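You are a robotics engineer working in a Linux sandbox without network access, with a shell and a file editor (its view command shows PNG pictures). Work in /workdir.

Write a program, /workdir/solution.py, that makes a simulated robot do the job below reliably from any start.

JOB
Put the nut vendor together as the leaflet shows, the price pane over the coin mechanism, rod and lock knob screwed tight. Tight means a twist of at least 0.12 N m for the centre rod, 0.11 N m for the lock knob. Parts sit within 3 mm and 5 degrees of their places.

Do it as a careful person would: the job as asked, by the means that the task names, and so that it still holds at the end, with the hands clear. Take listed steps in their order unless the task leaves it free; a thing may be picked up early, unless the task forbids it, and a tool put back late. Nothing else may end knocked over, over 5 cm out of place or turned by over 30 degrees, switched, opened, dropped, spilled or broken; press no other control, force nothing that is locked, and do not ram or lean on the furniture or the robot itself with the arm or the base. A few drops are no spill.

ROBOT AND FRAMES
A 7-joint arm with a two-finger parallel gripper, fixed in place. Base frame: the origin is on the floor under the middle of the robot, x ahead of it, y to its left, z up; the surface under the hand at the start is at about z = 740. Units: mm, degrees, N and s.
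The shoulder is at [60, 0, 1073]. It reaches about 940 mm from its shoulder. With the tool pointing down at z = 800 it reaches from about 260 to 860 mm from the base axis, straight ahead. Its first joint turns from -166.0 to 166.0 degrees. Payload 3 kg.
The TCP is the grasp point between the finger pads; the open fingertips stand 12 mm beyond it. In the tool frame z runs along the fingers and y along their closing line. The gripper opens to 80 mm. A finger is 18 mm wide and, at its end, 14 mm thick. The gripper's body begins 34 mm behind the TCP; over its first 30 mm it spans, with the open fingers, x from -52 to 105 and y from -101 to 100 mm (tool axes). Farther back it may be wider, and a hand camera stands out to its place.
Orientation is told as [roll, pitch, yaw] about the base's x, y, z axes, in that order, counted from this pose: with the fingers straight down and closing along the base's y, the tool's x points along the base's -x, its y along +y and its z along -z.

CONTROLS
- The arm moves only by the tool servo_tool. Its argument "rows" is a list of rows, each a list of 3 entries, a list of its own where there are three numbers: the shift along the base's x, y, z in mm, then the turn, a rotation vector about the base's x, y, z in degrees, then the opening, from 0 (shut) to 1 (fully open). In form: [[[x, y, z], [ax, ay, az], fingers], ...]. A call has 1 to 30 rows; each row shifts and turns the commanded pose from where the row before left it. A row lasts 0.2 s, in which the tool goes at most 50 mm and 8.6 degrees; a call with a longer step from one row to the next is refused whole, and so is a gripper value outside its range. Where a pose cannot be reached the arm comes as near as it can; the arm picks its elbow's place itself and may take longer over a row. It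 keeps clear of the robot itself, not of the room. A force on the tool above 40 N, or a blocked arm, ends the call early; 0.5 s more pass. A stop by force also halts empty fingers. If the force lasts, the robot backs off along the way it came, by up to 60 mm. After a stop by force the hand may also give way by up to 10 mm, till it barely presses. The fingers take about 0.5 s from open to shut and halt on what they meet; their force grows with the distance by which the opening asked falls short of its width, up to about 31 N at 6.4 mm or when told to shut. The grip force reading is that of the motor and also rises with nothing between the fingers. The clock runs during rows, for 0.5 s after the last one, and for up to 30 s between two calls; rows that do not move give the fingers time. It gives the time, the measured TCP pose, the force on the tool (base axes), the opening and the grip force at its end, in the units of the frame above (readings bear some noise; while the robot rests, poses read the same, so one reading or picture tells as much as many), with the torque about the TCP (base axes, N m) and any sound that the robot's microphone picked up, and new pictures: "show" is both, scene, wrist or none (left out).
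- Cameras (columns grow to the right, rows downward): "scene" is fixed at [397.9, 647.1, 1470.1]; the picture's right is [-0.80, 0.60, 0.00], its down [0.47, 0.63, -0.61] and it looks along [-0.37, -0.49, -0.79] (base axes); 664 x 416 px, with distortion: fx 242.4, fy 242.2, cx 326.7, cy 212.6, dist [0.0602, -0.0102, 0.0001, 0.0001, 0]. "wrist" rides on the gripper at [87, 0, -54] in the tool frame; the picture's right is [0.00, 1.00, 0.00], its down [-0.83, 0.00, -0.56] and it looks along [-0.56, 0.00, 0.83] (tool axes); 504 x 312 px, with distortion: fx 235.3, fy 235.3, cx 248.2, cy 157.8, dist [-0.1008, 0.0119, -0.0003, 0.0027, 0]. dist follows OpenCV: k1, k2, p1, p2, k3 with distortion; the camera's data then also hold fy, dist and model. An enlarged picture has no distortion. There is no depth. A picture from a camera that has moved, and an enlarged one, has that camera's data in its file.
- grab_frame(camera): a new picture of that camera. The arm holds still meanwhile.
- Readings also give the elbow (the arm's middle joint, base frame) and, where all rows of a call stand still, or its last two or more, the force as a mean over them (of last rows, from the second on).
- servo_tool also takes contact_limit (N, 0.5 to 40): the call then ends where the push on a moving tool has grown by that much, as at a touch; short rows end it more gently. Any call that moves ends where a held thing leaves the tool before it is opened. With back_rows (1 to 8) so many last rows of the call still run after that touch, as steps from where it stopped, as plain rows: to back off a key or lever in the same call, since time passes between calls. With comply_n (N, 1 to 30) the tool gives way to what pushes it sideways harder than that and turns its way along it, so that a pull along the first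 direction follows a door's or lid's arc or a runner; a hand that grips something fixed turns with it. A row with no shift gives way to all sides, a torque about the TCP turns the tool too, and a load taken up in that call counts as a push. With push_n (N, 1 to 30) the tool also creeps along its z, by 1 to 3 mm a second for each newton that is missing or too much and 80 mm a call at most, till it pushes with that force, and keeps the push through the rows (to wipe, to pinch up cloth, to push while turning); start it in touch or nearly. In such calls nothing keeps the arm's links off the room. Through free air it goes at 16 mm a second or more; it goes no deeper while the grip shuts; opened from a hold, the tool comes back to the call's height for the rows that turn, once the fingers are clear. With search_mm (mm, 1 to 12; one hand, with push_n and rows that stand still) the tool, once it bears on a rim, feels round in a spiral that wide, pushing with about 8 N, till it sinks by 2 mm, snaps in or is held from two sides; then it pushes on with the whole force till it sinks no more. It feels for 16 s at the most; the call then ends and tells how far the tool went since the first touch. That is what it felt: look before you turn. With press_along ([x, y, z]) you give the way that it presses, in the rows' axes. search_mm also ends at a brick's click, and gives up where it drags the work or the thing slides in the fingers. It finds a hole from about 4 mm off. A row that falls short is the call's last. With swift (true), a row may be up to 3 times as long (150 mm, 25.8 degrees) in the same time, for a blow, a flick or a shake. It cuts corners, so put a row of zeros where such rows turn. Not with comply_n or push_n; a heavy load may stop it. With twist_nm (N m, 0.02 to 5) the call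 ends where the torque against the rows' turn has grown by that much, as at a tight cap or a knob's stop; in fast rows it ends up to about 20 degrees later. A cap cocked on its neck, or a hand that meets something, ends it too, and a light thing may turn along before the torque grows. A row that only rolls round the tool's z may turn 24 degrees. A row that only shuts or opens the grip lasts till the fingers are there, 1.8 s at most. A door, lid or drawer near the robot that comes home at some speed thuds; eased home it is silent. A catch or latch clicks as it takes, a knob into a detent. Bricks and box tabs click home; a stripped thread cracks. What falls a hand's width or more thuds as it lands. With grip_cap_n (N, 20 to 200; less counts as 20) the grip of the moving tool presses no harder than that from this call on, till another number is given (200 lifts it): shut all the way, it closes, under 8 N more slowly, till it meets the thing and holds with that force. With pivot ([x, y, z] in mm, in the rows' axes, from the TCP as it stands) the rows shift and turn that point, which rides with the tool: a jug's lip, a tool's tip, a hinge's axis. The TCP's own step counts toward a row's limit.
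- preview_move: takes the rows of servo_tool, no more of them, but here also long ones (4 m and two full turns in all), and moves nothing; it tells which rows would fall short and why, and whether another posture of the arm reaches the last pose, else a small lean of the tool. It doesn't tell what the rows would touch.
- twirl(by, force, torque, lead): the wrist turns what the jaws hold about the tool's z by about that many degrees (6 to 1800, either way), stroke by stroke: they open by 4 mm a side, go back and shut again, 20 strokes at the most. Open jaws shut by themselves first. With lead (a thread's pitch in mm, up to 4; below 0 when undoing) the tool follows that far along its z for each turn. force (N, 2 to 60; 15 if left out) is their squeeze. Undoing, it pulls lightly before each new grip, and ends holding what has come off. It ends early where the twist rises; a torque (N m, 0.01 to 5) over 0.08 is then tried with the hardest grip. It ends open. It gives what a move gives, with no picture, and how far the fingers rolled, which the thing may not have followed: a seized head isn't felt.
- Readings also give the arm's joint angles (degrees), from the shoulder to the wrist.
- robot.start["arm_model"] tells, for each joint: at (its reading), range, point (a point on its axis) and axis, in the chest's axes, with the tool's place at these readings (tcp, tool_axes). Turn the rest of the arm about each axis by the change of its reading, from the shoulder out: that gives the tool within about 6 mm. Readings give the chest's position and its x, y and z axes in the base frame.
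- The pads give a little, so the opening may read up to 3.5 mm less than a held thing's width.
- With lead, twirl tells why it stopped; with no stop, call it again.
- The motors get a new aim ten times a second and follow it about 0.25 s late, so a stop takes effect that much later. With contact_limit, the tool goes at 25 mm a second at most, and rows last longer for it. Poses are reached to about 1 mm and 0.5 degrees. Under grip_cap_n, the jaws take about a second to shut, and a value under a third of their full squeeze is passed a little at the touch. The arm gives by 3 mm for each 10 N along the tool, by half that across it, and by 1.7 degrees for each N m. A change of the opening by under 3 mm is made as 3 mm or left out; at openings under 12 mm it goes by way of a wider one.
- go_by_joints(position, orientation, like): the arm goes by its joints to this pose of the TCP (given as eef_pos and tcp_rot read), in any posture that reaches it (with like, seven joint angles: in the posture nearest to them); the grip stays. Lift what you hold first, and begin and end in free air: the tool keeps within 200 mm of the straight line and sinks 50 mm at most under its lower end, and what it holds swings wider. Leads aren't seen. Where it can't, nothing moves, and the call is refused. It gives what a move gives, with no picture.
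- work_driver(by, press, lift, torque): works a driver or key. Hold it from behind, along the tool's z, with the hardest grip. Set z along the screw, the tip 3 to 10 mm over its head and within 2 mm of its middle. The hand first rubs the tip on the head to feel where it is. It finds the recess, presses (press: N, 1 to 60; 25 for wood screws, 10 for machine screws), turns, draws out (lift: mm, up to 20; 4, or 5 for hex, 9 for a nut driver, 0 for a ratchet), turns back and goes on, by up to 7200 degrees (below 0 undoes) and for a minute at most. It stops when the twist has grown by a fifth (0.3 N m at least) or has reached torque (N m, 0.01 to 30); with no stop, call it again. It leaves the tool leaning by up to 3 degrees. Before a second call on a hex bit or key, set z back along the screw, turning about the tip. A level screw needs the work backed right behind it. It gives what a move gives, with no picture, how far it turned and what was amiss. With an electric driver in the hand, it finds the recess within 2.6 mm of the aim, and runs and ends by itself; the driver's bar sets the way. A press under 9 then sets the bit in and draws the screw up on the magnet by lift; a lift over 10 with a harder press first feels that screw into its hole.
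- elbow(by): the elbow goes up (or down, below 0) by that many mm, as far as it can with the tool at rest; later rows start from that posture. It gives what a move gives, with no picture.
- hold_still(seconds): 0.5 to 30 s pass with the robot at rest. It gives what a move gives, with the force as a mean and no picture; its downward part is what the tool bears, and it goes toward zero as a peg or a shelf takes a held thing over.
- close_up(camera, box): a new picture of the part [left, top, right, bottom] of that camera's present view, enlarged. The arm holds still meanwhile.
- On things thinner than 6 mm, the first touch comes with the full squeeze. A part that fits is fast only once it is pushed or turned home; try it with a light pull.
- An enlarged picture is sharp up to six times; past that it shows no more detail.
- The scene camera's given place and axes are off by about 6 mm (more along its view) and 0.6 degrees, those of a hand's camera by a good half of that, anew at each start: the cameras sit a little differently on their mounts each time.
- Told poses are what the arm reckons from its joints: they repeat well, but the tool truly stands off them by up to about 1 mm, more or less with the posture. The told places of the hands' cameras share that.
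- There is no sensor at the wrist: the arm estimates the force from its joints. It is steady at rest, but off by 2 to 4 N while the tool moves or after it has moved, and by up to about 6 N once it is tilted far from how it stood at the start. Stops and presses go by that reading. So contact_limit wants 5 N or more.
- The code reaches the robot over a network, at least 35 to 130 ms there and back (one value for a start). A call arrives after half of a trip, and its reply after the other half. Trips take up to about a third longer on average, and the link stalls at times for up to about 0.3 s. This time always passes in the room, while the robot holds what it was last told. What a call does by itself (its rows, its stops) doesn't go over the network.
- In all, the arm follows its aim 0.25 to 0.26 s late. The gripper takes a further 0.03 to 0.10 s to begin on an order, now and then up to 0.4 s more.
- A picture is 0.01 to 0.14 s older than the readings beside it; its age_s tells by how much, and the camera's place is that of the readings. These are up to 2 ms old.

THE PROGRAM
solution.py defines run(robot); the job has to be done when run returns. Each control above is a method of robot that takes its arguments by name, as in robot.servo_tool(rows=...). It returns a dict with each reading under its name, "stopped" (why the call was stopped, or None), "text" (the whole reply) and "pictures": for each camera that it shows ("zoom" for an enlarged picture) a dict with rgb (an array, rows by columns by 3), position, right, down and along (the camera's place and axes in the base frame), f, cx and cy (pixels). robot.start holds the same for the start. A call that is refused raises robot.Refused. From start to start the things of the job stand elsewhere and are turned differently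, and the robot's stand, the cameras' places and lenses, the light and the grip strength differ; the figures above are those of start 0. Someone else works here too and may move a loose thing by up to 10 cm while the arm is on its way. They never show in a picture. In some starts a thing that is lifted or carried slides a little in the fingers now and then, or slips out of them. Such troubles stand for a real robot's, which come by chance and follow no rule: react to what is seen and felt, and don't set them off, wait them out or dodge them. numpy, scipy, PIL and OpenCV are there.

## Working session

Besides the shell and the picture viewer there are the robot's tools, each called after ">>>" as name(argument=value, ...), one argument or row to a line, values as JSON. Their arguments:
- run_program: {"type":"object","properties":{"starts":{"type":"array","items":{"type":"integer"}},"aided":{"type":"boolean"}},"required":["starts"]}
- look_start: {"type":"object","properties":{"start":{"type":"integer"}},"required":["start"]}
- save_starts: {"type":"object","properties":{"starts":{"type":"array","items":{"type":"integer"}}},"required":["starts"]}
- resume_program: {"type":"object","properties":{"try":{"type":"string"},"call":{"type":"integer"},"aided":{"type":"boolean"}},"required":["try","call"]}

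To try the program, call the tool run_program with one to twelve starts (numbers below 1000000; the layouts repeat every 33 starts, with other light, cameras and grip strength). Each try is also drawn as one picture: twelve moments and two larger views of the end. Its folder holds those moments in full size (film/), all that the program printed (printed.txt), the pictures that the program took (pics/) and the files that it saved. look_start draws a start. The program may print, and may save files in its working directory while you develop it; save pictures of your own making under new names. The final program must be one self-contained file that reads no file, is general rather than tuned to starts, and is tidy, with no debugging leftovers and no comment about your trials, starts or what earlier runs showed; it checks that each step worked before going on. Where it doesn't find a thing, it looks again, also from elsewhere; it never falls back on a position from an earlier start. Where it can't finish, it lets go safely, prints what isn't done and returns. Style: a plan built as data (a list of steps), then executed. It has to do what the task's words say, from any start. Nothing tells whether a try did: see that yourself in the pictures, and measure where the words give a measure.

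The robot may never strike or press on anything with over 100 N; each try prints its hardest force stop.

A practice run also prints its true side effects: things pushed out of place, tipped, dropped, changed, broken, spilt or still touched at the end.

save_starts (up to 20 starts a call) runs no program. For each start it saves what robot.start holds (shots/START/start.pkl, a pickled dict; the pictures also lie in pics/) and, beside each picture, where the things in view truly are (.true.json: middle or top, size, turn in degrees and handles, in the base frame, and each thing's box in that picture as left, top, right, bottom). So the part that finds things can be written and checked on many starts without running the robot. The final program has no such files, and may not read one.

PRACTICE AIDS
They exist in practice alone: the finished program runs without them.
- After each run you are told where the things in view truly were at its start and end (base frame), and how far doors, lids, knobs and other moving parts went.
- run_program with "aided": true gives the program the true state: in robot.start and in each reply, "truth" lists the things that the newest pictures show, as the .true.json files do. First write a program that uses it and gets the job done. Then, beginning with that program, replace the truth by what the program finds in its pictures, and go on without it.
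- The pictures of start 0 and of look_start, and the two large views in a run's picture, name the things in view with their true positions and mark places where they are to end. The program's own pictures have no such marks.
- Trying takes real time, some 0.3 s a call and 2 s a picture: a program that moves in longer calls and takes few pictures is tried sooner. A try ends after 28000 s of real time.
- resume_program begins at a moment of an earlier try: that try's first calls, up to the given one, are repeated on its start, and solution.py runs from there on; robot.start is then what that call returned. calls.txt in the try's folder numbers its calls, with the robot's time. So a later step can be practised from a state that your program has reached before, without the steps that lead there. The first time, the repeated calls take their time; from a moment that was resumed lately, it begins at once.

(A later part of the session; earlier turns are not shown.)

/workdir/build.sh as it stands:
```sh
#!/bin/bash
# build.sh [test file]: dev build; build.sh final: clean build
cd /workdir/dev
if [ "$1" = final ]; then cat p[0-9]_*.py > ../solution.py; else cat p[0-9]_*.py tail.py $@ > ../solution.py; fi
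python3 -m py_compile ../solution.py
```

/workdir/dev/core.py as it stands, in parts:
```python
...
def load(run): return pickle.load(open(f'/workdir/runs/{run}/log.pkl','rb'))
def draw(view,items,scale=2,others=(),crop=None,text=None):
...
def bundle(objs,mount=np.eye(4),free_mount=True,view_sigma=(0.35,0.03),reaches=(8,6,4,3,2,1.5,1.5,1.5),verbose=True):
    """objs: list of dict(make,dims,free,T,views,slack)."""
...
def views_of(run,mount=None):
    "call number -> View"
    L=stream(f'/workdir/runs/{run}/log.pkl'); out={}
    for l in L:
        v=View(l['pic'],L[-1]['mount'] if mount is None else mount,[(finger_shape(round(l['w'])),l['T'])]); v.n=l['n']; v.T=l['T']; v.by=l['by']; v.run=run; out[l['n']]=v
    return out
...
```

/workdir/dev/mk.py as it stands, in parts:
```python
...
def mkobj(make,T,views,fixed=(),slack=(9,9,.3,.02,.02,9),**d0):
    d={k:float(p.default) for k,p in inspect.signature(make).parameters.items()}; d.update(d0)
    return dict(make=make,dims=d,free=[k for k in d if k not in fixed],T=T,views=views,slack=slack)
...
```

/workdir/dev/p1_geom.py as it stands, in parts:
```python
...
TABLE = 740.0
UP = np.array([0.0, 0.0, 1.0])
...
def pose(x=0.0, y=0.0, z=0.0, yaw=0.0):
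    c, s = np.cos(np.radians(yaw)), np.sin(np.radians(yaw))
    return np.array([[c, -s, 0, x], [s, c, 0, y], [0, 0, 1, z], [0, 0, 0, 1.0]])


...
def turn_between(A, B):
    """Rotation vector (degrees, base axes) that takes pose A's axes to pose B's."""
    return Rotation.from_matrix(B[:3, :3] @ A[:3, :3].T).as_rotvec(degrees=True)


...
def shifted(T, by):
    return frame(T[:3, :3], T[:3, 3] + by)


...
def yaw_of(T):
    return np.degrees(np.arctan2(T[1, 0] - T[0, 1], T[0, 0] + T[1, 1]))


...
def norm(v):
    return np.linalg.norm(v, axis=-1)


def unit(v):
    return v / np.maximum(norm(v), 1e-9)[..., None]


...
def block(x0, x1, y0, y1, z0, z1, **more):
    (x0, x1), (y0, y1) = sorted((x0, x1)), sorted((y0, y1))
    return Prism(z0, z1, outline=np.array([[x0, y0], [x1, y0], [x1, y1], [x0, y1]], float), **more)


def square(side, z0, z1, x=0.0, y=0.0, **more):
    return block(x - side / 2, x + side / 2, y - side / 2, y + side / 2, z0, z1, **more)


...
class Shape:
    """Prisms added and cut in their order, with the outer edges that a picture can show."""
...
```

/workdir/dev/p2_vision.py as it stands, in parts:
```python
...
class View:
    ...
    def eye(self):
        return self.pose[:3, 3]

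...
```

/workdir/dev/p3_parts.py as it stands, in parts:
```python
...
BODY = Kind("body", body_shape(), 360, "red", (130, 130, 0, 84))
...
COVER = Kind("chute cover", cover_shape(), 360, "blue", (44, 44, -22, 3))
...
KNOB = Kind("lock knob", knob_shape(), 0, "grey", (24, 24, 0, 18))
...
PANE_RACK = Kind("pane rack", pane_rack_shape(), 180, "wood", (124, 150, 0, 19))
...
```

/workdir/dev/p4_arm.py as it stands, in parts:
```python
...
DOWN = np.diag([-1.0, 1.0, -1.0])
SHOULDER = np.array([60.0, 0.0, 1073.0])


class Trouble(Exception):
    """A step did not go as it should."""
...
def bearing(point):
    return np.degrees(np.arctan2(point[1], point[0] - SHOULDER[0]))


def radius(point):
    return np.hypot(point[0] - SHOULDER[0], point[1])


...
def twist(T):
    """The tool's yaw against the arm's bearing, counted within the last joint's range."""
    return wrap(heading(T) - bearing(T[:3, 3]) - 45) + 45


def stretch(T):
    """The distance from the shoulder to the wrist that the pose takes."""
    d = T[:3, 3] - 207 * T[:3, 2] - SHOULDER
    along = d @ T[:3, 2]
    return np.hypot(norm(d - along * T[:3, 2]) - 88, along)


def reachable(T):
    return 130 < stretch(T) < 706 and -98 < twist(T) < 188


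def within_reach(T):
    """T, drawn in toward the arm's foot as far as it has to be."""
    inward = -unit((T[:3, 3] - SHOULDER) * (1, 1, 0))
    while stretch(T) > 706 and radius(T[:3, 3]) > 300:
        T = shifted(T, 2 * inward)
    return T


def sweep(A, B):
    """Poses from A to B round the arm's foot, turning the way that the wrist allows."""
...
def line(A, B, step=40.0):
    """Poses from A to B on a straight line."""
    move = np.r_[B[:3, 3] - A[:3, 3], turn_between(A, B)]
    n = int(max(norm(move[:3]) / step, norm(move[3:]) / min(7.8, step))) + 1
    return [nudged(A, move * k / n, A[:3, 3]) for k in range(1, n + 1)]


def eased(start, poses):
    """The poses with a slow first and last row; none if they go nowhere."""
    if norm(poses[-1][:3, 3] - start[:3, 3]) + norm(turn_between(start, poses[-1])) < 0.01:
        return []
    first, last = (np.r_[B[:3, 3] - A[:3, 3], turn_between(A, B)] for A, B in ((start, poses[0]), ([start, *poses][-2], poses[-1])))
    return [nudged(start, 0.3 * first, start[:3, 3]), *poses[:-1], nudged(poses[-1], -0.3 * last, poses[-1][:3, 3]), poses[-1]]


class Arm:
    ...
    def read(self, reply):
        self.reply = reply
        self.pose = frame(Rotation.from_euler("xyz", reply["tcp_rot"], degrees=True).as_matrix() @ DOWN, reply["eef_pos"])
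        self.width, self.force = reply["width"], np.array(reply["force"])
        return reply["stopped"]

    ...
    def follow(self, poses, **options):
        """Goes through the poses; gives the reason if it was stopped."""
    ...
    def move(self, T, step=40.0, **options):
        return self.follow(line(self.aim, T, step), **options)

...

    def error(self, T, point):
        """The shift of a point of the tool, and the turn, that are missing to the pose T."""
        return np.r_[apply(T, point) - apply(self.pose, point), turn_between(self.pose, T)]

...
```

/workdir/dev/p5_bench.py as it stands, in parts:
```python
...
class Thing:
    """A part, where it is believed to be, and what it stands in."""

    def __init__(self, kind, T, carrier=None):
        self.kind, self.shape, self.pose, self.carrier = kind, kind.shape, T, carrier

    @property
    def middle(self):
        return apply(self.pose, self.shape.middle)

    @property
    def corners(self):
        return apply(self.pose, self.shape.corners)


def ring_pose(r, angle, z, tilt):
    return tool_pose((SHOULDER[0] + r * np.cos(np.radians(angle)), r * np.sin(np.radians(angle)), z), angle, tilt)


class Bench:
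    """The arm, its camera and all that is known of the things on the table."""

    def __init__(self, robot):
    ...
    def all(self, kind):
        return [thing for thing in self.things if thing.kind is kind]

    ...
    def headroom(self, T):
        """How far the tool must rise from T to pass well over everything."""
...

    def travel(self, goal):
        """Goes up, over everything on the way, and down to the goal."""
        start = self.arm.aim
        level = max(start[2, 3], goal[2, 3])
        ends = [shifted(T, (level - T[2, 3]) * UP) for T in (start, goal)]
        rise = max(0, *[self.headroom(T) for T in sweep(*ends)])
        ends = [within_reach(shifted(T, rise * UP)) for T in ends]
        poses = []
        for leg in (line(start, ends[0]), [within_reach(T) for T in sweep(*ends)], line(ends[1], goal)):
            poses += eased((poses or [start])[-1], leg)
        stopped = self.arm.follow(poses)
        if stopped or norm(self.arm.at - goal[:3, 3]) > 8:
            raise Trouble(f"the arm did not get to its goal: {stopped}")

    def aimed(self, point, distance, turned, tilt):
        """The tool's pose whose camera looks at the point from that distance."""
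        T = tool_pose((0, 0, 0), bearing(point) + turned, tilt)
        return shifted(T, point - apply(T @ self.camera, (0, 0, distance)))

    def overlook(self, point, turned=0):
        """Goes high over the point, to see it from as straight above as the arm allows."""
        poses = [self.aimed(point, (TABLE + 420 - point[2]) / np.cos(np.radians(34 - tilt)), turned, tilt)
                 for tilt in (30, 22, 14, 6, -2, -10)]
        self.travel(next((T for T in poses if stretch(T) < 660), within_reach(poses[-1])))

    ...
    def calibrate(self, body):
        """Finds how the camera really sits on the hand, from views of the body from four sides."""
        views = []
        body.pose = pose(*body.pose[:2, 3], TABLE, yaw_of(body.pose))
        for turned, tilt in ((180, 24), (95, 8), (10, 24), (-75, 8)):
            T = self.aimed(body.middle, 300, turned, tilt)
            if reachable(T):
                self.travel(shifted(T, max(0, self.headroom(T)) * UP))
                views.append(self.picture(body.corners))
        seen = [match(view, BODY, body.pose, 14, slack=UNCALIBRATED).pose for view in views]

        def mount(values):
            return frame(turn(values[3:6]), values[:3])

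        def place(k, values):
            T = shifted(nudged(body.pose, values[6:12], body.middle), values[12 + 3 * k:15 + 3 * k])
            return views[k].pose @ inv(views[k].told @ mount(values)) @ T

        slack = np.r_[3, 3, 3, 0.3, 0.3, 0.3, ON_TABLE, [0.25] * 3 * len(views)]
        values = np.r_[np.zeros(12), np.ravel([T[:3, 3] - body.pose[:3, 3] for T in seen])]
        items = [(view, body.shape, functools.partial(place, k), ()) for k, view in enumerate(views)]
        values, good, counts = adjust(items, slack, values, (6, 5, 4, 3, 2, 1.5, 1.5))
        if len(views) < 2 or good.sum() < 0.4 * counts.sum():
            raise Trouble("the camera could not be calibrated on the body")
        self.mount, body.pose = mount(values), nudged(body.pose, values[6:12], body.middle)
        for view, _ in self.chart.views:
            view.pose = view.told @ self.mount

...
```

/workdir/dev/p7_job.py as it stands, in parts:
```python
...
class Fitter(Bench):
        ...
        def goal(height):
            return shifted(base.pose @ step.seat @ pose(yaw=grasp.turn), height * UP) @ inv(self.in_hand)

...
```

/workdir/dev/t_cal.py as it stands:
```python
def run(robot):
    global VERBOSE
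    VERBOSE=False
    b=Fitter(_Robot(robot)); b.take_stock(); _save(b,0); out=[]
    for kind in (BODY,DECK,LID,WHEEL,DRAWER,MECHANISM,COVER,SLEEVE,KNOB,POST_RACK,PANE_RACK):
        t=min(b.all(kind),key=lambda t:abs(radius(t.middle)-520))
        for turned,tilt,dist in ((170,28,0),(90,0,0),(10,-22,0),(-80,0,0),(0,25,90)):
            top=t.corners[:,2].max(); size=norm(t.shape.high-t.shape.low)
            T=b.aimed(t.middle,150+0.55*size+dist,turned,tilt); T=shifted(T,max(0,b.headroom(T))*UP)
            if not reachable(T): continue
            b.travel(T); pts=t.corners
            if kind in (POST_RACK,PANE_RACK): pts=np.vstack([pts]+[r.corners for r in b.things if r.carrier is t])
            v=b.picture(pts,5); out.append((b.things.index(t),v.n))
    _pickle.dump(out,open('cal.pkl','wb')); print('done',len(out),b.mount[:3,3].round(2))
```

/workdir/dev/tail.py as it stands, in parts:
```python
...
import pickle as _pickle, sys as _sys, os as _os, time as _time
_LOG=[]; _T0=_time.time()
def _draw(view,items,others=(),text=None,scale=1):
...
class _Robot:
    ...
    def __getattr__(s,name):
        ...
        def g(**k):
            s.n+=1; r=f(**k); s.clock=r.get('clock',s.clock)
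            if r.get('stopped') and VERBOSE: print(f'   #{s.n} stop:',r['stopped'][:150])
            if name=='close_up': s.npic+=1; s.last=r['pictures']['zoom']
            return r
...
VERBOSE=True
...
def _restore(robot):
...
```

View /workdir/runs/024_start12/film.png

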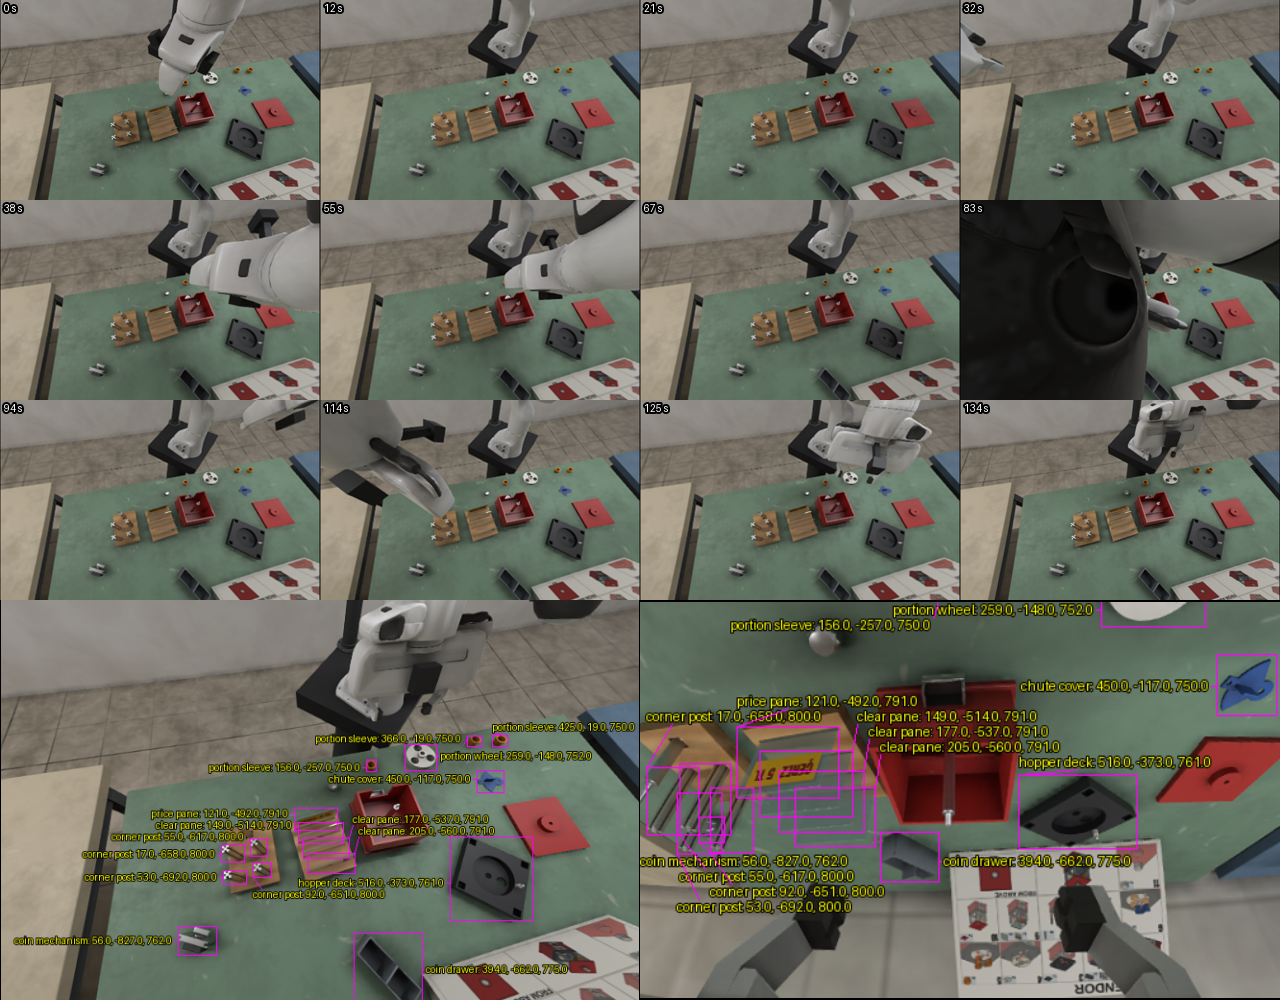

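```bash
cd /workdir && python3 - <<'P'
s=open('dev/tail.py').read()
s=s.replace('''            if r.get('stopped') and VERBOSE''','''            if name!='close_up' and 'eef_pos' in r:
                extra=[l for l in r['text'].split('\\n') if ':' not in l or l.split(':')[0] not in ('clock','eef_pos','tcp_rot','force','mean force','moment','width','finger_force','joint angles','elbow','chest position','chest axes','stops so far')]
                with open('arm.txt','a') as f_: f_.write(f"{s.n} {r['clock']} {_sys._getframe(3).f_code.co_name}/{_sys._getframe(2).f_code.co_name} {name} {len(k.get('rows',()))} at{r['eef_pos']} rot{r['tcp_rot']} q{np.round(r['joint angles']).astype(int).tolist()} F{r['force']} M{r['moment']} w{r['width']} {' | '.join(extra)[:300]}\\n")
            if r.get('stopped') and VERBOSE''')
s=s.replace("_LOG=[];","_LOG=[];")
open('dev/tail.py','w').write(s)
P
cat > dev/t_x.py <<'P'
def go(b,T):
    try: b.travel(T)
    except Trouble as e: print('short',e,b.arm.error(T,(0,0,0)).round(1))
def run(robot):
    b,k=_restore(robot); a=b.arm; a.aim=a.pose
    t=b.all(COVER)[0]; T=b.aimed(t.middle,150+0.55*norm(t.shape.high-t.shape.low),170,28); T=shifted(T,max(0,b.headroom(T))*UP)
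    print(T[:3,3],stretch(T),twist(T))
    go(b,T); go(b,T)
    def like(T): return [bearing(T[:3,3]),20,0,120,0,40,-twist(T)]
    for T in (ring_pose(500,90,1100,0),):
        go(b,T)
        a.read(b.robot.elbow(by=30)); a.read(b.robot.elbow(by=100))
        r=b.robot.go_by_joints(position=a.reply['eef_pos'],orientation=a.reply['tcp_rot'],like=like(T)); a.read(r); a.aim=a.pose
    for r,z in ((330,1000),(300,900),(270,850),(245,800),(220,800),(245,900),(330,1000),(500,1100)):
        T=ring_pose(r,90,z,0); a.move(T); print(r,z,round(stretch(T)),a.error(T,(0,0,0)).round(1))
    a.read(b.robot.elbow(by=30)); a.read(b.robot.elbow(by=100))
    r=b.robot.go_by_joints(position=a.reply['eef_pos'],orientation=a.reply['tcp_rot'],like=like(T)); a.read(r); a.aim=a.pose
    print(open('arm.txt').read())
P
echo /workdir/runs/024_start9/state0.pkl > resume.txt; ./build.sh t_x.py; python3 - <<'P'
import json,glob,numpy as np
R={}
for s in range(20):
    d=json.load(open(glob.glob(f'/workdir/shots/{s}/pics/*scene.true.json')[0])); d=d if isinstance(d,list) else d['things']
    for t in d: R.setdefault(t['name'],[]).append(round(np.hypot(t['centre'][0]-60,t['centre'][1])))
for k,v in R.items(): print(k,sorted(v)[:5],sorted(v)[-5:])
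P
```

```text
coin drawer [424, 432, 442, 461, 476] [614, 707, 741, 756, 872]
coin mechanism [398, 408, 422, 441, 443] [805, 827, 838, 865, 878]
hopper deck [512, 524, 534, 537, 549] [669, 676, 691, 696, 775]
portion wheel [248, 274, 290, 292, 333] [466, 476, 490, 532, 654]
portion sleeve [274, 277, 292, 305, 307] [706, 710, 714, 719, 764]
chute cover [317, 340, 360, 361, 369] [503, 547, 629, 630, 833]
corner post [499, 524, 545, 568, 617] [833, 849, 877, 877, 883]
clear pane [465, 501, 522, 531, 538] [771, 787, 795, 823, 859]
price pane [430, 496, 500, 524, 552] [668, 672, 683, 718, 751]
```

>>> resume_program(
  try="024_start9",
  call=112,
  aided=true,
)

```text
start 9: the program ran to its end; ended at 275 s after 18 calls; force stops 0; side effects: none; picture: runs/025_start9/film.png
truly, at the start (base frame, mm): coin drawer middle [627.0, 26.0, 775.0], turned 21.0 degrees; coin mechanism middle [490.0, 99.0, 762.0], turned 9.0 degrees; hopper deck middle [258.0, 646.0, 761.0], turned -147.0 degrees; portion wheel middle [154.0, 524.0, 752.0], turned 116.0 degrees; portion sleeve middle [79.0, 479.0, 750.0], turned 111.0 degrees; portion sleeve middle [-9.0, 564.0, 750.0], turned -41.0 degrees; portion sleeve middle [-53.0, 680.0, 750.0], turned 164.0 degrees; chute cover middle [-46.0, 826.0, 750.0], turned -36.0 degrees; corner post middle [693.0, 357.0, 800.0], turned -58.0 degrees; corner post middle [722.0, 309.0, 800.0], turned -58.0 degrees; corner post middle [735.0, 383.0, 800.0], turned -58.0 degrees; corner post middle [765.0, 335.0, 800.0], turned -58.0 degrees; clear pane middle [568.0, 421.0, 791.0], turned -47.0 degrees; clear pane middle [541.0, 397.0, 791.0], turned -47.0 degrees; clear pane middle [515.0, 372.0, 791.0], turned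 -47.0 degrees; price pane middle [488.0, 348.0, 791.0], turned -47.0 degrees
truly, at the end (base frame, mm): coin drawer middle [627.0, 26.0, 775.0], turned 21.0 degrees; coin mechanism middle [490.0, 99.0, 762.0], turned 9.0 degrees; hopper deck middle [258.0, 646.0, 761.0], turned -147.0 degrees; portion wheel middle [154.0, 524.0, 752.0], turned 116.0 degrees; portion sleeve middle [79.0, 479.0, 750.0], turned 111.0 degrees; portion sleeve middle [-9.0, 564.0, 750.0], turned -41.0 degrees; portion sleeve middle [-53.0, 680.0, 750.0], turned 164.0 degrees; chute cover middle [-46.0, 826.0, 750.0], turned -36.0 degrees; corner post middle [693.0, 357.0, 800.0], turned -58.0 degrees; corner post middle [722.0, 309.0, 800.0], turned -58.0 degrees; corner post middle [735.0, 383.0, 800.0], turned -58.0 degrees; corner post middle [765.0, 335.0, 800.0], turned -58.0 degrees; clear pane middle [568.0, 421.0, 791.0], turned -47.0 degrees; clear pane middle [541.0, 397.0, 791.0], turned -47.0 degrees; clear pane middle [515.0, 372.0, 791.0], turned -47.0 degrees; price pane middle [488.0, 348.0, 791.0], turned -47.0 degrees
 -25, 14, 173, 11, 31, -7] F[-1.5, 0.5, 1.9] M[-0.1, 0.1, -0.14] w80.2 joints allow a turn about the tool's z of: [150.0, -250.0]
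60 264.0 run/move servo_tool 2 at[60.1, 278.4, 864.3] rot[0.1, 0.0, 89.9] q[44, -31, 64, 174, 56, 34, -36] F[0.0, 1.4, 1.0] M[0.01, 0.09, 0.03] w80.2 out of reach, approached as far as the arm can: row 2 (row 2: the arm would meet the robot's body; short by 16.0 mm and 0.0 degrees) | joints allow a turn about the tool's z of: [0.0, -170.0]
61 264.8 run/move servo_tool 2 at[60.0, 278.6, 864.5] rot[0.1, 0.0, 89.9] q[44, -31, 64, 174, 56, 34, -36] F[-0.1, 1.3, 1.0] M[0.02, 0.09, 0.03] w80.2 out of reach, approached as far as the arm can: row 1 (row 1: the arm would meet the robot's body; short by 36.0 mm and 0.0 degrees) | joints allow a turn about the tool's z of: [0.0, -170.0]
62 265.5 run/move servo_tool 3 at[60.0, 278.5, 864.5] rot[0.1, 0.0, 89.9] q[44, -31, 64, 174, 56, 34, -36] F[-0.1, 1.3, 1.0] M[0.01, 0.1, 0.03] w80.2 out of reach, approached as far as the arm can: row 1 (row 1: the arm would meet the robot's body; short by 29.0 mm and 0.0 degrees) | joints allow a turn about the tool's z of: [0.0, -170.0]
63 266.3 run/move servo_tool 2 at[60.0, 278.5, 864.5] rot[0.1, 0.0, 89.9] q[44, -31, 64, 174, 56, 34, -36] F[0.0, 1.3, 1.0] M[0.02, 0.11, 0.04] w80.2 out of reach, approached as far as the arm can: row 1 (row 1: the arm would meet the robot's body; short by 24.0 mm and 0.0 degrees) | joints allow a turn about the tool's z of: [0.0, -170.0]
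64 267.8 run/move servo_tool 4 at[60.2, 329.8, 999.9] rot[0.1, 0.0, 89.9] q[47, -46, 44, 161, 35, 61, -27] F[-1.3, -1.1, 0.1] M[0.2, -0.13, -0.12] w80.2 joints allow a turn about the tool's z of: [0.0, -260.0]
65 270.1 run/move servo_tool 5 at[59.4, 499.8, 1099.1] rot[0.1, 0.0, 89.9] q[27, -19, 58, 125, 18, 67, -13] F[0.4, 0.3, 1.0] M[-0.09, 0.05, 0.1] w80.2 joints allow a turn about the tool's z of: [70.0, -200.0]
66 271.1 _run_code/<module> elbow 0 at[59.5, 499.8, 1099.0] rot[0.1, 0.0, 89.9] q[35, -15, 51, 125, 13, 66, -10] F[0.0, 0.3, 2.4] M[-0.11, 0.12, -0.01] w80.2 out of reach, approached as far as the arm can: row 1
67 272.5 _run_code/<module> elbow 0 at[59.3, 499.8, 1098.9] rot[0.0, 0.0, 89.9] q[62, -11, 27, 125, 5, 64, -4] F[0.4, 0.4, 1.4] M[-0.18, 0.11, 0.2] w80.2 out of reach, approached as far as the arm can: row 1
68 274.8 _run_code/<module> go_by_joints 0 at[58.9, 500.0, 1099.7] rot[0.1, -0.1, 89.9] q[90, -9, 0, 125, 0, 64, 0] F[-1.3, -0.7, 0.8] M[0.2, 0.16, 0.05] w80.2
```

```bash
cd /workdir && head -22 runs/025_start9/printed.txt | cut -c1-330
```

```text
[-47.40614294 795.87986117 862.49363527] 633.2302550413903 169.63225226267815
short the arm did not get to its goal: None [-539.4  434.2  -95.6    0.2   -3.5  173.4]
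short the arm did not get to its goal: None [-539.2  433.6  -95.8    0.2   -3.3  173.5]
short the arm did not get to its goal: None [-431.9  138.6   22.6   25.8    0.8   -3.7]
330 1000 277 [ 0.1 -0.2 -0.4 -0.1  0.   0.2]
300 900 215 [ 0.5 -0.4  0.  -0.  -0.1  0.1]
270 850 183 [ -0.1  -8.4 -14.3  -0.   -0.1   0.1]
245 800 170 [  0.  -33.6 -64.5  -0.   -0.1   0.1]
220 800 148 [  0.  -58.5 -64.5  -0.   -0.1   0.1]
245 900 161 [  0.  -33.5  35.5  -0.   -0.1   0.1]
330 1000 277 [-0.2  0.2  0.1 -0.  -0.1  0.1]
500 1100 474 [ 0.6  0.2  0.9 -0.  -0.1  0.1]
52 250.7 go/travel servo_tool 30 at[492.0, 361.7, 958.1] rot[0.1, 25.7, 93.9] q[164, -71, -89, 102, -75, 112, -9] F[-1.6, 2.4, 0.4] M[-0.18, 0.09, 0.1] w80.2 out of reach, approached as far as the arm can: row 12 (row 12: joint 1 at its end (1 is at the shoulder); short by 15.0 mm and 4.0 degrees) | joints allow a turn about the
53 251.5 go/travel servo_tool 30 at[491.8, 362.3, 958.3] rot[0.1, 25.8, 93.8] q[164, -70, -90, 102, -74, 111, -9] F[-1.2, 2.4, 0.1] M[-0.18, 0.19, -0.01] w80.2 out of reach, approached as far as the arm can: row 1 (row 1: joint 1 at its end (1 is at the shoulder); short by 8.0 mm and 2.0 degrees) | joints allow a turn about the 
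54 253.1 go/travel servo_tool 20 at[491.9, 361.4, 1077.4] rot[0.1, 25.8, 93.8] q[164, -52, -90, 95, -59, 112, -17] F[-0.3, 0.9, 0.8] M[-0.07, -0.06, 0.05] w80.2 out of reach, approached as far as the arm can: row 5 (row 5: joint 1 at its end (1 is at the shoulder); short by 12.0 mm and 0.0 degrees) | joints allow a turn about th
55 254.1 _run_code/<module> elbow 0 at[492.1, 361.1, 1077.4] rot[0.1, 25.8, 93.8] q[164, -47, -93, 95, -55, 108, -19] F[-2.3, 1.7, 2.6] M[0.08, -0.06, 0.13] w80.2 
56 254.9 _run_code/<module> elbow 0 at[492.1, 361.2, 1077.4] rot[0.1, 25.8, 93.8] q[164, -47, -93, 96, -55, 108, -19] F[-2.4, 1.7, 2.7] M[0.08, -0.08, 0.13] w80.2 out of reach, approached as far as the arm can: row 1
57 258.6 _run_code/<module> go_by_joints 0 at[492.1, 361.2, 1076.9] rot[0.1, 25.8, 93.9] q[58, 13, -12, 100, -16, 85, -45] F[-0.8, -0.6, 1.9] M[0.19, 0.06, 0.29] w80.2 
58 261.6 run/move servo_tool 11 at[59.9, 330.2, 1000.4] rot[0.0, -0.1, 89.8] q[79, -35, 12, 163, 8, 52, -6] F[-0.8, 0.4, 0.5] M[0.12, 0.13, 0.09] w80.2 joints allow a turn about the tool's z of: [140.0, -260.0]
59 262.7 run/move servo_tool 3 at[59.5, 300.4, 900.0] rot[0.1, 0.0, 89.9] q[80, -25, 14, 173, 11, 31, -7] F[-1.5, 0.5, 1.9] M[-0.1, 0.1, -0.14] w80.2 joints allow a turn about the tool's z of: [150.0, -250.0]
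60 264.0 run/move servo_tool 2 at[60.1, 278.4, 864.3] rot[0.1, 0.0, 89.9] q[44, -31, 64, 174, 56, 34, -36] F[0.0, 1.4, 1.0] M[0.01, 0.09, 0.03] w80.2 out of reach, approached as far as the arm can: row 2 (row 2: the arm would meet the robot's body; short by 16.0 mm and 0.0 degrees) | joints allow a turn about the tool's z of: [0
61 264.8 run/move servo_tool 2 at[60.0, 278.6, 864.5] rot[0.1, 0.0, 89.9] q[44, -31, 64, 174, 56, 34, -36] F[-0.1, 1.3, 1.0] M[0.02, 0.09, 0.03] w80.2 out of reach, approached as far as the arm can: row 1 (row 1: the arm would meet the robot's body; short by 36.0 mm and 0.0 degrees) | joints allow a turn about the tool's z of: [
```

```bash
cd /workdir && python3 - <<'P'
s=open('dev/p4_arm.py').read()
s=s.replace('''def reachable(T):
    return 130 < stretch(T) < 706 and -98 < twist(T) < 188


def within_reach(T):
    """T, drawn in toward the arm's foot as far as it has to be."""
    inward = -unit((T[:3, 3] - SHOULDER) * (1, 1, 0))
    while stretch(T) > 706 and radius(T[:3, 3]) > 300:
        T = shifted(T, 2 * inward)
    return T
''','''def reachable(T):
    return NEAREST < stretch(T) < FARTHEST and -98 < twist(T) < 188


def within_reach(T):
    """T, drawn in toward the arm's foot or pushed out from it as far as it has to be."""
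    outward = unit((T[:3, 3] - SHOULDER) * (1, 1, 0))
    while stretch(T) > FARTHEST and radius(T[:3, 3]) > 300:
        T = shifted(T, -2 * outward)
    while stretch(T) < NEAREST:
        T = shifted(T, 2 * outward)
    return T
''')
s=s.replace('''SHOULDER = np.array([60.0, 0.0, 1073.0])
''','''SHOULDER = np.array([60.0, 0.0, 1073.0])
NEAREST, FARTHEST = 222, 708
''')
s=s.replace('''        self.width, self.force = reply["width"], np.array(reply["force"])
''','''        self.width, self.force, self.joints = reply["width"], np.array(reply["force"]), reply["joint angles"]
''')
s=s.replace('''    def error(self, T, point):''','''    @property
    def wound_up(self):
        """Whether the elbow has drifted far to one side, or the wrist is turned past its working range."""
        return abs(self.joints[2]) > 55 or abs(self.joints[0] - bearing(self.at)) > 55 or abs(self.joints[6] + twist(self.pose)) > 90

    def unwind(self, T):
        """Goes by the joints to a pose in free air, with the elbow straight up."""
        angles = Rotation.from_matrix(T[:3, :3] @ DOWN).as_euler("xyz", degrees=True)
        like = [bearing(T[:3, 3]), 0, 0, 120, 0, 60, -twist(T)]
        try:
            self.read(self.robot.go_by_joints(position=T[:3, 3].tolist(), orientation=angles.tolist(), like=like))
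        except self.robot.Refused:
            return
        self.aim = self.pose

    def error(self, T, point):''')
open('dev/p4_arm.py','w').write(s)
s=open('dev/p5_bench.py').read()
a=s.index("    def travel(self, goal):"); b=s.index("    def aimed(")
s=s[:a]+'''    def route(self, goal):
        """Poses that lead up, over everything on the way, and down to the goal."""
        start = self.arm.aim
        level = max(start[2, 3], goal[2, 3])
        ends = [shifted(T, (level - T[2, 3]) * UP) for T in (start, goal)]
        rise = max(0, *[self.headroom(within_reach(T)) for T in sweep(*ends)])
        ends = [within_reach(shifted(T, rise * UP)) for T in ends]
        poses = []
        for leg in (line(start, ends[0]), [within_reach(T) for T in sweep(*ends)], line(ends[1], goal)):
            poses += eased((poses or [start])[-1], leg)
        return poses

    def unwind(self):
        """Rises well over everything and brings the joints back to their usual posture."""
        arm = self.arm
        clear = shifted(arm.aim, max(0, self.headroom(arm.aim)) * UP)
        high = shifted(arm.aim, (TABLE + (500 if self.held else 420) - arm.aim[2, 3]) * UP)
        high = shifted(high, (np.clip(radius(arm.at), 400, 600) - radius(arm.at)) * unit((arm.at - SHOULDER) * (1, 1, 0)))
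        arm.follow(eased(arm.aim, [*line(arm.aim, within_reach(clear)), *line(within_reach(clear), high)]))
        arm.unwind(high)

    def travel(self, goal):
        """Goes to the goal; if the arm falls short, it tries once more from its usual posture."""
        arm = self.arm
        for unwinding in (arm.wound_up and not self.held, True):
            if unwinding:
                self.unwind()
            stopped = arm.follow(self.route(goal))
            if stopped:
                raise Trouble(f"the arm was stopped on its way ({stopped})")
            if norm(arm.error(goal, (0, 0, 0))) < 6:
                return
        raise Trouble("the arm cannot get to its goal")

'''+s[b:]
s=s.replace("self.travel(next((T for T in poses if stretch(T) < 660), within_reach(poses[-1])))","self.travel(within_reach(next((T for T in poses if stretch(T) < 660), poses[-1])))")
s=s.replace("self.travel(shifted(T, max(0, self.headroom(T)) * UP))\n                views","self.travel(within_reach(shifted(T, max(0, self.headroom(T)) * UP)))\n                views")
open('dev/p5_bench.py','w').write(s)
P
./build.sh t_cal.py
```

```text
(no output)
```

>>> run_program(
  starts=[4,12],
  aided=true,
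)

```text
start 4: the program ran to its end; ended at 442 s after 197 calls; force stops 0; side effects: none; picture: runs/026_start4/film.png
truly, at the start (base frame, mm): coin drawer middle [642.0, -119.0, 775.0], turned -106.0 degrees; coin mechanism middle [895.0, 72.0, 762.0], turned -44.0 degrees; hopper deck middle [508.0, 328.0, 761.0], turned -43.0 degrees; portion wheel middle [386.0, 104.0, 752.0], turned -92.0 degrees; portion sleeve middle [125.0, 379.0, 750.0], turned 18.0 degrees; portion sleeve middle [324.0, 286.0, 750.0], turned -130.0 degrees; portion sleeve middle [451.0, 235.0, 750.0], turned 23.0 degrees; chute cover middle [237.0, 410.0, 750.0], turned 44.0 degrees; corner post middle [820.0, -65.0, 800.0], turned -24.0 degrees; corner post middle [871.0, -88.0, 800.0], turned -24.0 degrees; corner post middle [841.0, -19.0, 800.0], turned -24.0 degrees; corner post middle [892.0, -42.0, 800.0], turned -24.0 degrees; clear pane middle [743.0, 107.0, 791.0], turned -48.0 degrees; clear pane middle [716.0, 83.0, 791.0], turned -48.0 degrees; clear pane middle [689.0, 59.0, 791.0], turned -48.0 degrees; price pane middle [662.0, 35.0, 791.0], turned -48.0 degrees
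truly, at the end (base frame, mm): coin drawer middle [642.0, -119.0, 775.0], turned -106.0 degrees; coin mechanism middle [895.0, 72.0, 762.0], turned -44.0 degrees; hopper deck middle [508.0, 328.0, 761.0], turned -43.0 degrees; portion wheel middle [386.0, 104.0, 752.0], turned -92.0 degrees; portion sleeve middle [125.0, 379.0, 750.0], turned 18.0 degrees; portion sleeve middle [324.0, 286.0, 750.0], turned -130.0 degrees; portion sleeve middle [451.0, 235.0, 750.0], turned 23.0 degrees; chute cover middle [237.0, 410.0, 750.0], turned 44.0 degrees; corner post middle [820.0, -65.0, 800.0], turned -24.0 degrees; corner post middle [871.0, -88.0, 800.0], turned -24.0 degrees; corner post middle [841.0, -19.0, 800.0], turned -24.0 degrees; corner post middle [892.0, -42.0, 800.0], turned -24.0 degrees; clear pane middle [743.0, 107.0, 791.0], turned -48.0 degrees; clear pane middle [716.0, 83.0, 791.0], turned -48.0 degrees; clear pane middle [689.0, 59.0, 791.0], turned -48.0 degrees; price pane middle [662.0, 35.0, 791.0], turned -48.0 degrees
done 48 [-2.87  3.09 -0.55]

start 12: the program ran to its end; ended at 348 s after 151 calls; force stops 0; side effects: none; picture: runs/026_start12/film.png
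truly, at the start (base frame, mm): coin drawer middle [394.0, -662.0, 775.0], turned 170.0 degrees; coin mechanism middle [56.0, -827.0, 762.0], turned -161.0 degrees; hopper deck middle [516.0, -373.0, 761.0], turned 96.0 degrees; portion wheel middle [259.0, -148.0, 752.0], turned 164.0 degrees; portion sleeve middle [156.0, -257.0, 750.0], turned -119.0 degrees; portion sleeve middle [425.0, 19.0, 750.0], turned 2.0 degrees; portion sleeve middle [366.0, -19.0, 750.0], turned -57.0 degrees; chute cover middle [450.0, -117.0, 750.0], turned -57.0 degrees; corner post middle [55.0, -617.0, 800.0], turned -133.0 degrees; corner post middle [17.0, -658.0, 800.0], turned -133.0 degrees; corner post middle [92.0, -651.0, 800.0], turned -133.0 degrees; corner post middle [53.0, -692.0, 800.0], turned -133.0 degrees; clear pane middle [205.0, -560.0, 791.0], turned -129.0 degrees; clear pane middle [177.0, -537.0, 791.0], turned -129.0 degrees; clear pane middle [149.0, -514.0, 791.0], turned -129.0 degrees; price pane middle [121.0, -492.0, 791.0], turned -129.0 degrees
truly, at the end (base frame, mm): coin drawer middle [394.0, -662.0, 775.0], turned 170.0 degrees; coin mechanism middle [56.0, -827.0, 762.0], turned -161.0 degrees; hopper deck middle [516.0, -373.0, 761.0], turned 96.0 degrees; portion wheel middle [259.0, -148.0, 752.0], turned 164.0 degrees; portion sleeve middle [156.0, -257.0, 750.0], turned -119.0 degrees; portion sleeve middle [425.0, 19.0, 750.0], turned 2.0 degrees; portion sleeve middle [366.0, -19.0, 750.0], turned -57.0 degrees; chute cover middle [450.0, -117.0, 750.0], turned -57.0 degrees; corner post middle [55.0, -617.0, 800.0], turned -133.0 degrees; corner post middle [17.0, -658.0, 800.0], turned -133.0 degrees; corner post middle [92.0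, -651.0, 800.0], turned -133.0 degrees; corner post middle [53.0, -692.0, 800.0], turned -133.0 degrees; clear pane middle [205.0, -560.0, 791.0], turned -129.0 degrees; clear pane middle [177.0, -537.0, 791.0], turned -129.0 degrees; clear pane middle [149.0, -514.0, 791.0], turned -129.0 degrees; price pane middle [121.0, -492.0, 791.0], turned -129.0 degrees
done 40 [ 2.19  0.09 -5.47]
```

```bash
cd /workdir && cat > dev/cal.py <<'P'
import sys; sys.path.insert(0,'/workdir/dev')
from mk import *
for _f in ('p6_grasp','p7_job'): exec(open(f'/workdir/dev/{_f}.py').read())
run=sys.argv[1]
d=pickle.load(open(f'/workdir/runs/{run}/state0.pkl','rb')); V=views_of(run); cal=pickle.load(open(f'/workdir/runs/{run}/cal.pkl','rb'))
def prack2(w=110,l=150,h=19.4,hw=16.4,hx=28,y0=0,y1=50,ry=-50,rw=18):
    return Shape([block(-w/2,w/2,-l/2,l/2,0,h),*[square(hw,5,h,x*hx,y,cut=True,edges='t') for x in(-1,1) for y in(y0,y1)],square(rw,5,h,0,ry,cut=True,edges='t')],gap=2)
def post2(w=13.8,g=4.2,c=5.8,h=110):
    a=(w-g)/2; o=(w+g)/4
    return Shape([square(c,0,h,edges='t'),*[square(a,0,h,x*o,y*o) for x in(-1,1) for y in(-1,1)]],gap=0.6)
spec=dict(BODY=(body,dict(h=84,nw=50,nz=39,cz=112,fl=11.5,ry0=13.4,ry1=17.4,rz=16,pw=141),('pz','sz')),
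 DECK=(deck,dict(h=26.8,b=6.7,wz=10.9,s=54.6,sw=14.5,cd=12.8,dy=-26.9,dd=20.6,py=-47,tz=42.5),()),
 LID=(lid,dict(w=133.4,h=9.3,bd=39.3,bz=21.3,hd=7.25),('b',)),
 WHEEL=(wheel,dict(h=13.7,hd=22.2,hz=23.6,r=26.4,pd=22.9),()),
 DRAWER=(drawer,dict(w=40.5,h=49.6,t=2.3,fl=35,fz=69.6),()),
 MECHANISM=(mech,dict(w=59.7,f0=-6.05,f1=-3.25,cw=48.8,c1=2.5,r0=3.3,r1=6.05,rw=59.7,rh=35.8,bw=37,b1=17.6,bz0=0.5,bz1=33,dw=32.6,d0=-19.5,dz0=13,dz1=19.5),('f0','dz0','bz0')),
 COVER=(cover,dict(t=2.7,rd=25.8,hd=7.1,R=41,half=54.2,tw=13.8,ty=-52,py=-47,pd=5,fw=3.4,f0=-17.3,f1=-38.7,fz=19.8),()),
 SLEEVE=(sleeve,dict(d=27,h=20.3,z=12,bd=22,cd=21),()),KNOB=(knob,dict(d=27.5,td=22,tz=19.5),('d','h')),
 POST_RACK=(prack2,{},()),PANE_RACK=(grack,dict(w=124,l=150,h=19.4,sl=106,sw=4.5),()))
objs=[]
for i,(name,T,c) in enumerate(d['things']):
    vs=[V[n] for j,n in cal if j==i]
    oth=[(globals()[n].shape,P) for j,(n,P,_) in enumerate(d['things']) if j!=i]
    if name in('POST','ROD'):
        vs=[V[n] for j,n in cal if j==c]; o=mkobj(post2 if name=='POST' else rod,T,vs,(),(2,2,.05,.5,.5,3))
    elif len(vs)>1:
        T=pose(*T[:2,3],740,yaw_of(T)); o=mkobj(spec[name][0],T,vs,spec[name][2],(3,3,.02,.02,.02,3),**spec[name][1])
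    else: continue
    o['others']=oth; objs.append(o)
print(d['mount'][:3,3],turn_between(np.eye(4),d['mount']))
m=bundle(objs,d['mount'],view_sigma=(0.4,0.04),reaches=(5,4,3,2,1.5,1.5,1.5))
ims=[]
for o in objs:
    if o['make'].__name__ in ('post2','rod'): continue
    for v in o['views'][:4]: ims.append(draw(v,[(o['make'](**o['dims']),o['T'])],1,o['others']))
while len(ims)%4: ims.append(ims[0]*0)
cv2.imwrite(f'/workdir/tmp/cal_{run}.png',np.vstack([np.hstack(ims[i:i+4]) for i in range(0,len(ims),4)]))
P
(python3 dev/cal.py 026_start4 > tmp/c4.txt 2>&1 & python3 dev/cal.py 026_start12 > tmp/c12.txt 2>&1; wait); sed 's/([0-9.]*)//g' tmp/c4.txt tmp/c12.txt
```

```text
[-2.87  3.09 -0.55] [ 0.4  -0.39 -0.08]
share 0.92 rms 0.27 mount [-2.02  2.87 -1.69] [ 0.36 -0.53  0.09] [0.13 0.1  0.43 0.02 0.03 0.04]
body [566.09 155.26 740.  ] -45.15 lean 0.0 w=130.76 h=84.00 wi=120.33 nw=50.38 nz=38.60 cd=11.99 cz=111.72 sd=5.88 fl=11.50 ry0=12.36 ry1=15.46 rz=21.88 pw=141.58
lid [340.09 504.97 740.  ] 39.63 lean 0.01 w=132.91 h=9.92 bd=39.31 bz=21.46 hd=7.36
deck [508.03 327.26 740.  ] -43.43 lean 0.01 w=130.07 h=26.93 b=6.79 wd=84.29 wz=11.08 s=54.63 sw=14.65 cd=12.82 dy=-26.90 dd=20.68 py=-47.02 pd=8.09 pz=35.26 td=3.99 tz=42.54
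prack2 [845.73 -76.82 740.  ] -24.45 lean 0.01 w=110.21 l=150.26 h=19.56 hw=16.47 hx=28.07 y0=0.03 y1=50.09 ry=-50.09 rw=18.20
post2 [820.28 -65.07 744.67] -24.35 lean 0.17 w=13.84 g=4.19 c=5.80 h=110.14
post2 [840.94 -19.47 744.67] -24.33 lean 0.14 w=13.78 g=4.13 c=5.76 h=110.18
post2 [871.29 -88.44 744.66] -24.49 lean 0.08 w=13.86 g=4.09 c=5.96 h=110.19
post2 [892.09 -42.88 744.66] -24.45 lean 0.12 w=13.84 g=4.15 c=5.98 h=110.19
rod [ 824.96 -122.5   744.67] -24.25 lean 0.06 d=15.99 h=79.01 sd=6.03 sh=110.00
grack [701.32  69.86 740.  ] 131.67 lean 0.01 w=124.22 l=150.16 h=19.64 sl=106.41 sw=4.57 p=36.09
drawer [ 642.12 -119.2   740.  ] 73.53 lean 0.01 l=115.55 w=40.32 h=49.76 t=2.34 fw=3.92 fl=34.71 fz=69.73
wheel [385.96 103.37 740.  ] 27.82 lean 0.01 d=81.63 h=13.67 hd=20.85 hz=23.81 cd=12.95 r=26.28 pd=22.88
cover [223.62 424.53 740.  ] 43.54 lean 0.01 t=2.69 rd=25.73 hd=7.16 R=40.96 half=54.18 tw=13.80 ty=-51.93 py=-47.11 pd=5.14 fw=3.51 f0=-17.43 f1=-38.69 fz=19.57
sleeve [451.02 234.15 740.  ] 39.99 lean 0.0 d=27.18 h=20.22 z=12.11 bd=22.17 cd=20.99
knob [ 736.21 -148.73  740.  ] 50.04 lean 0.0 td=22.07 tz=18.87
mech [896.08  72.21 740.  ] -44.38 lean 0.01 w=59.64 h=44.14 f1=-3.21 cw=48.78 c1=2.57 r0=2.16 r1=6.08 rw=59.55 rh=35.98 bw=37.54 b1=17.82 bz1=32.86 dw=32.33 d0=-19.62 dz1=19.07
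[ 2.19  0.09 -5.47] [ 0.35  0.06 -0.07]
share 0.93 rms 0.25 mount [ 1.52  0.1  -6.32] [ 0.33  0.19 -0.36] [0.13 0.11 0.47 0.02 0.03 0.04]
body [ 261.69 -388.1   740.  ] -134.99 lean 0.0 w=130.32 h=84.53 wi=120.06 nw=50.32 nz=39.28 cd=12.00 cz=112.29 sd=6.02 fl=11.50 ry0=12.36 ry1=15.38 rz=21.92 pw=139.72
lid [ 592.36 -175.31  740.  ] 43.92 lean 0.01 w=132.76 h=10.00 bd=39.27 bz=21.57 hd=7.44
deck [ 515.99 -372.54  740.  ] 95.57 lean 0.01 w=130.08 h=26.76 b=6.76 wd=84.23 wz=10.95 s=54.57 sw=14.59 cd=12.73 dy=-27.07 dd=20.66 py=-47.04 pd=8.03 pz=35.14 td=3.74 tz=42.48
prack2 [  36.08 -637.11  740.  ] -133.07 lean 0.01 w=110.03 l=150.05 h=19.71 hw=16.41 hx=28.02 y0=0.09 y1=50.08 ry=-50.00 rw=18.13
post2 [  55.27 -616.71  744.58] -133.1 lean 0.05 w=13.80 g=4.12 c=5.84 h=110.27
post2 [  91.87 -650.87  744.56] -133.18 lean 0.1 w=13.80 g=4.12 c=5.88 h=110.24
post2 [  16.96 -657.64  744.63] -133.17 lean 0.02 w=13.81 g=4.09 c=5.95 h=110.19
post2 [  53.48 -691.85  744.61] -133.17 lean 0.04 w=13.81 g=4.06 c=5.93 h=110.18
rod [  -0.52 -602.96  744.62] -133.39 lean 0.06 d=15.91 h=79.13 sd=5.77 sh=110.00
grack [ 161.4  -523.93  740.  ] 50.95 lean 0.01 w=124.04 l=150.02 h=19.64 sl=106.32 sw=4.57 p=36.04
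drawer [ 394.7 -660.8  740. ] 169.8 lean 0.01 l=115.11 w=40.27 h=49.91 t=2.32 fw=3.68 fl=34.23 fz=69.67
cover [ 466.67 -106.27  740.  ] -56.98 lean 0.0 t=2.78 rd=25.75 hd=7.15 R=40.90 half=54.30 tw=13.77 ty=-51.84 py=-47.02 pd=5.12 fw=3.57 f0=-17.46 f1=-38.52 fz=19.55
sleeve [424.89  19.55 740.  ] 39.86 lean 0.0 d=27.11 h=20.21 z=12.10 bd=22.07 cd=20.94
mech [  56.3 -826.8  740. ] -161.23 lean 0.0 w=59.22 h=45.23 f1=-4.42 cw=47.92 c1=2.96 r0=3.46 r1=7.51 rw=59.56 rh=35.24 bw=36.44 b1=17.79 bz1=34.24 dw=32.21 d0=-18.14 dz1=19.23
knob [  99.62 -369.07  740.  ] 40.06 lean 0.0 td=21.97 tz=19.28
```

```bash
cd /workdir && python3 -c "
import cv2
a=cv2.imread('tmp/cal_026_start4.png'); print(a.shape); cv2.imwrite('tmp/m.png',a[:313*5])"
```

```text
(3443, 2016, 3)
```

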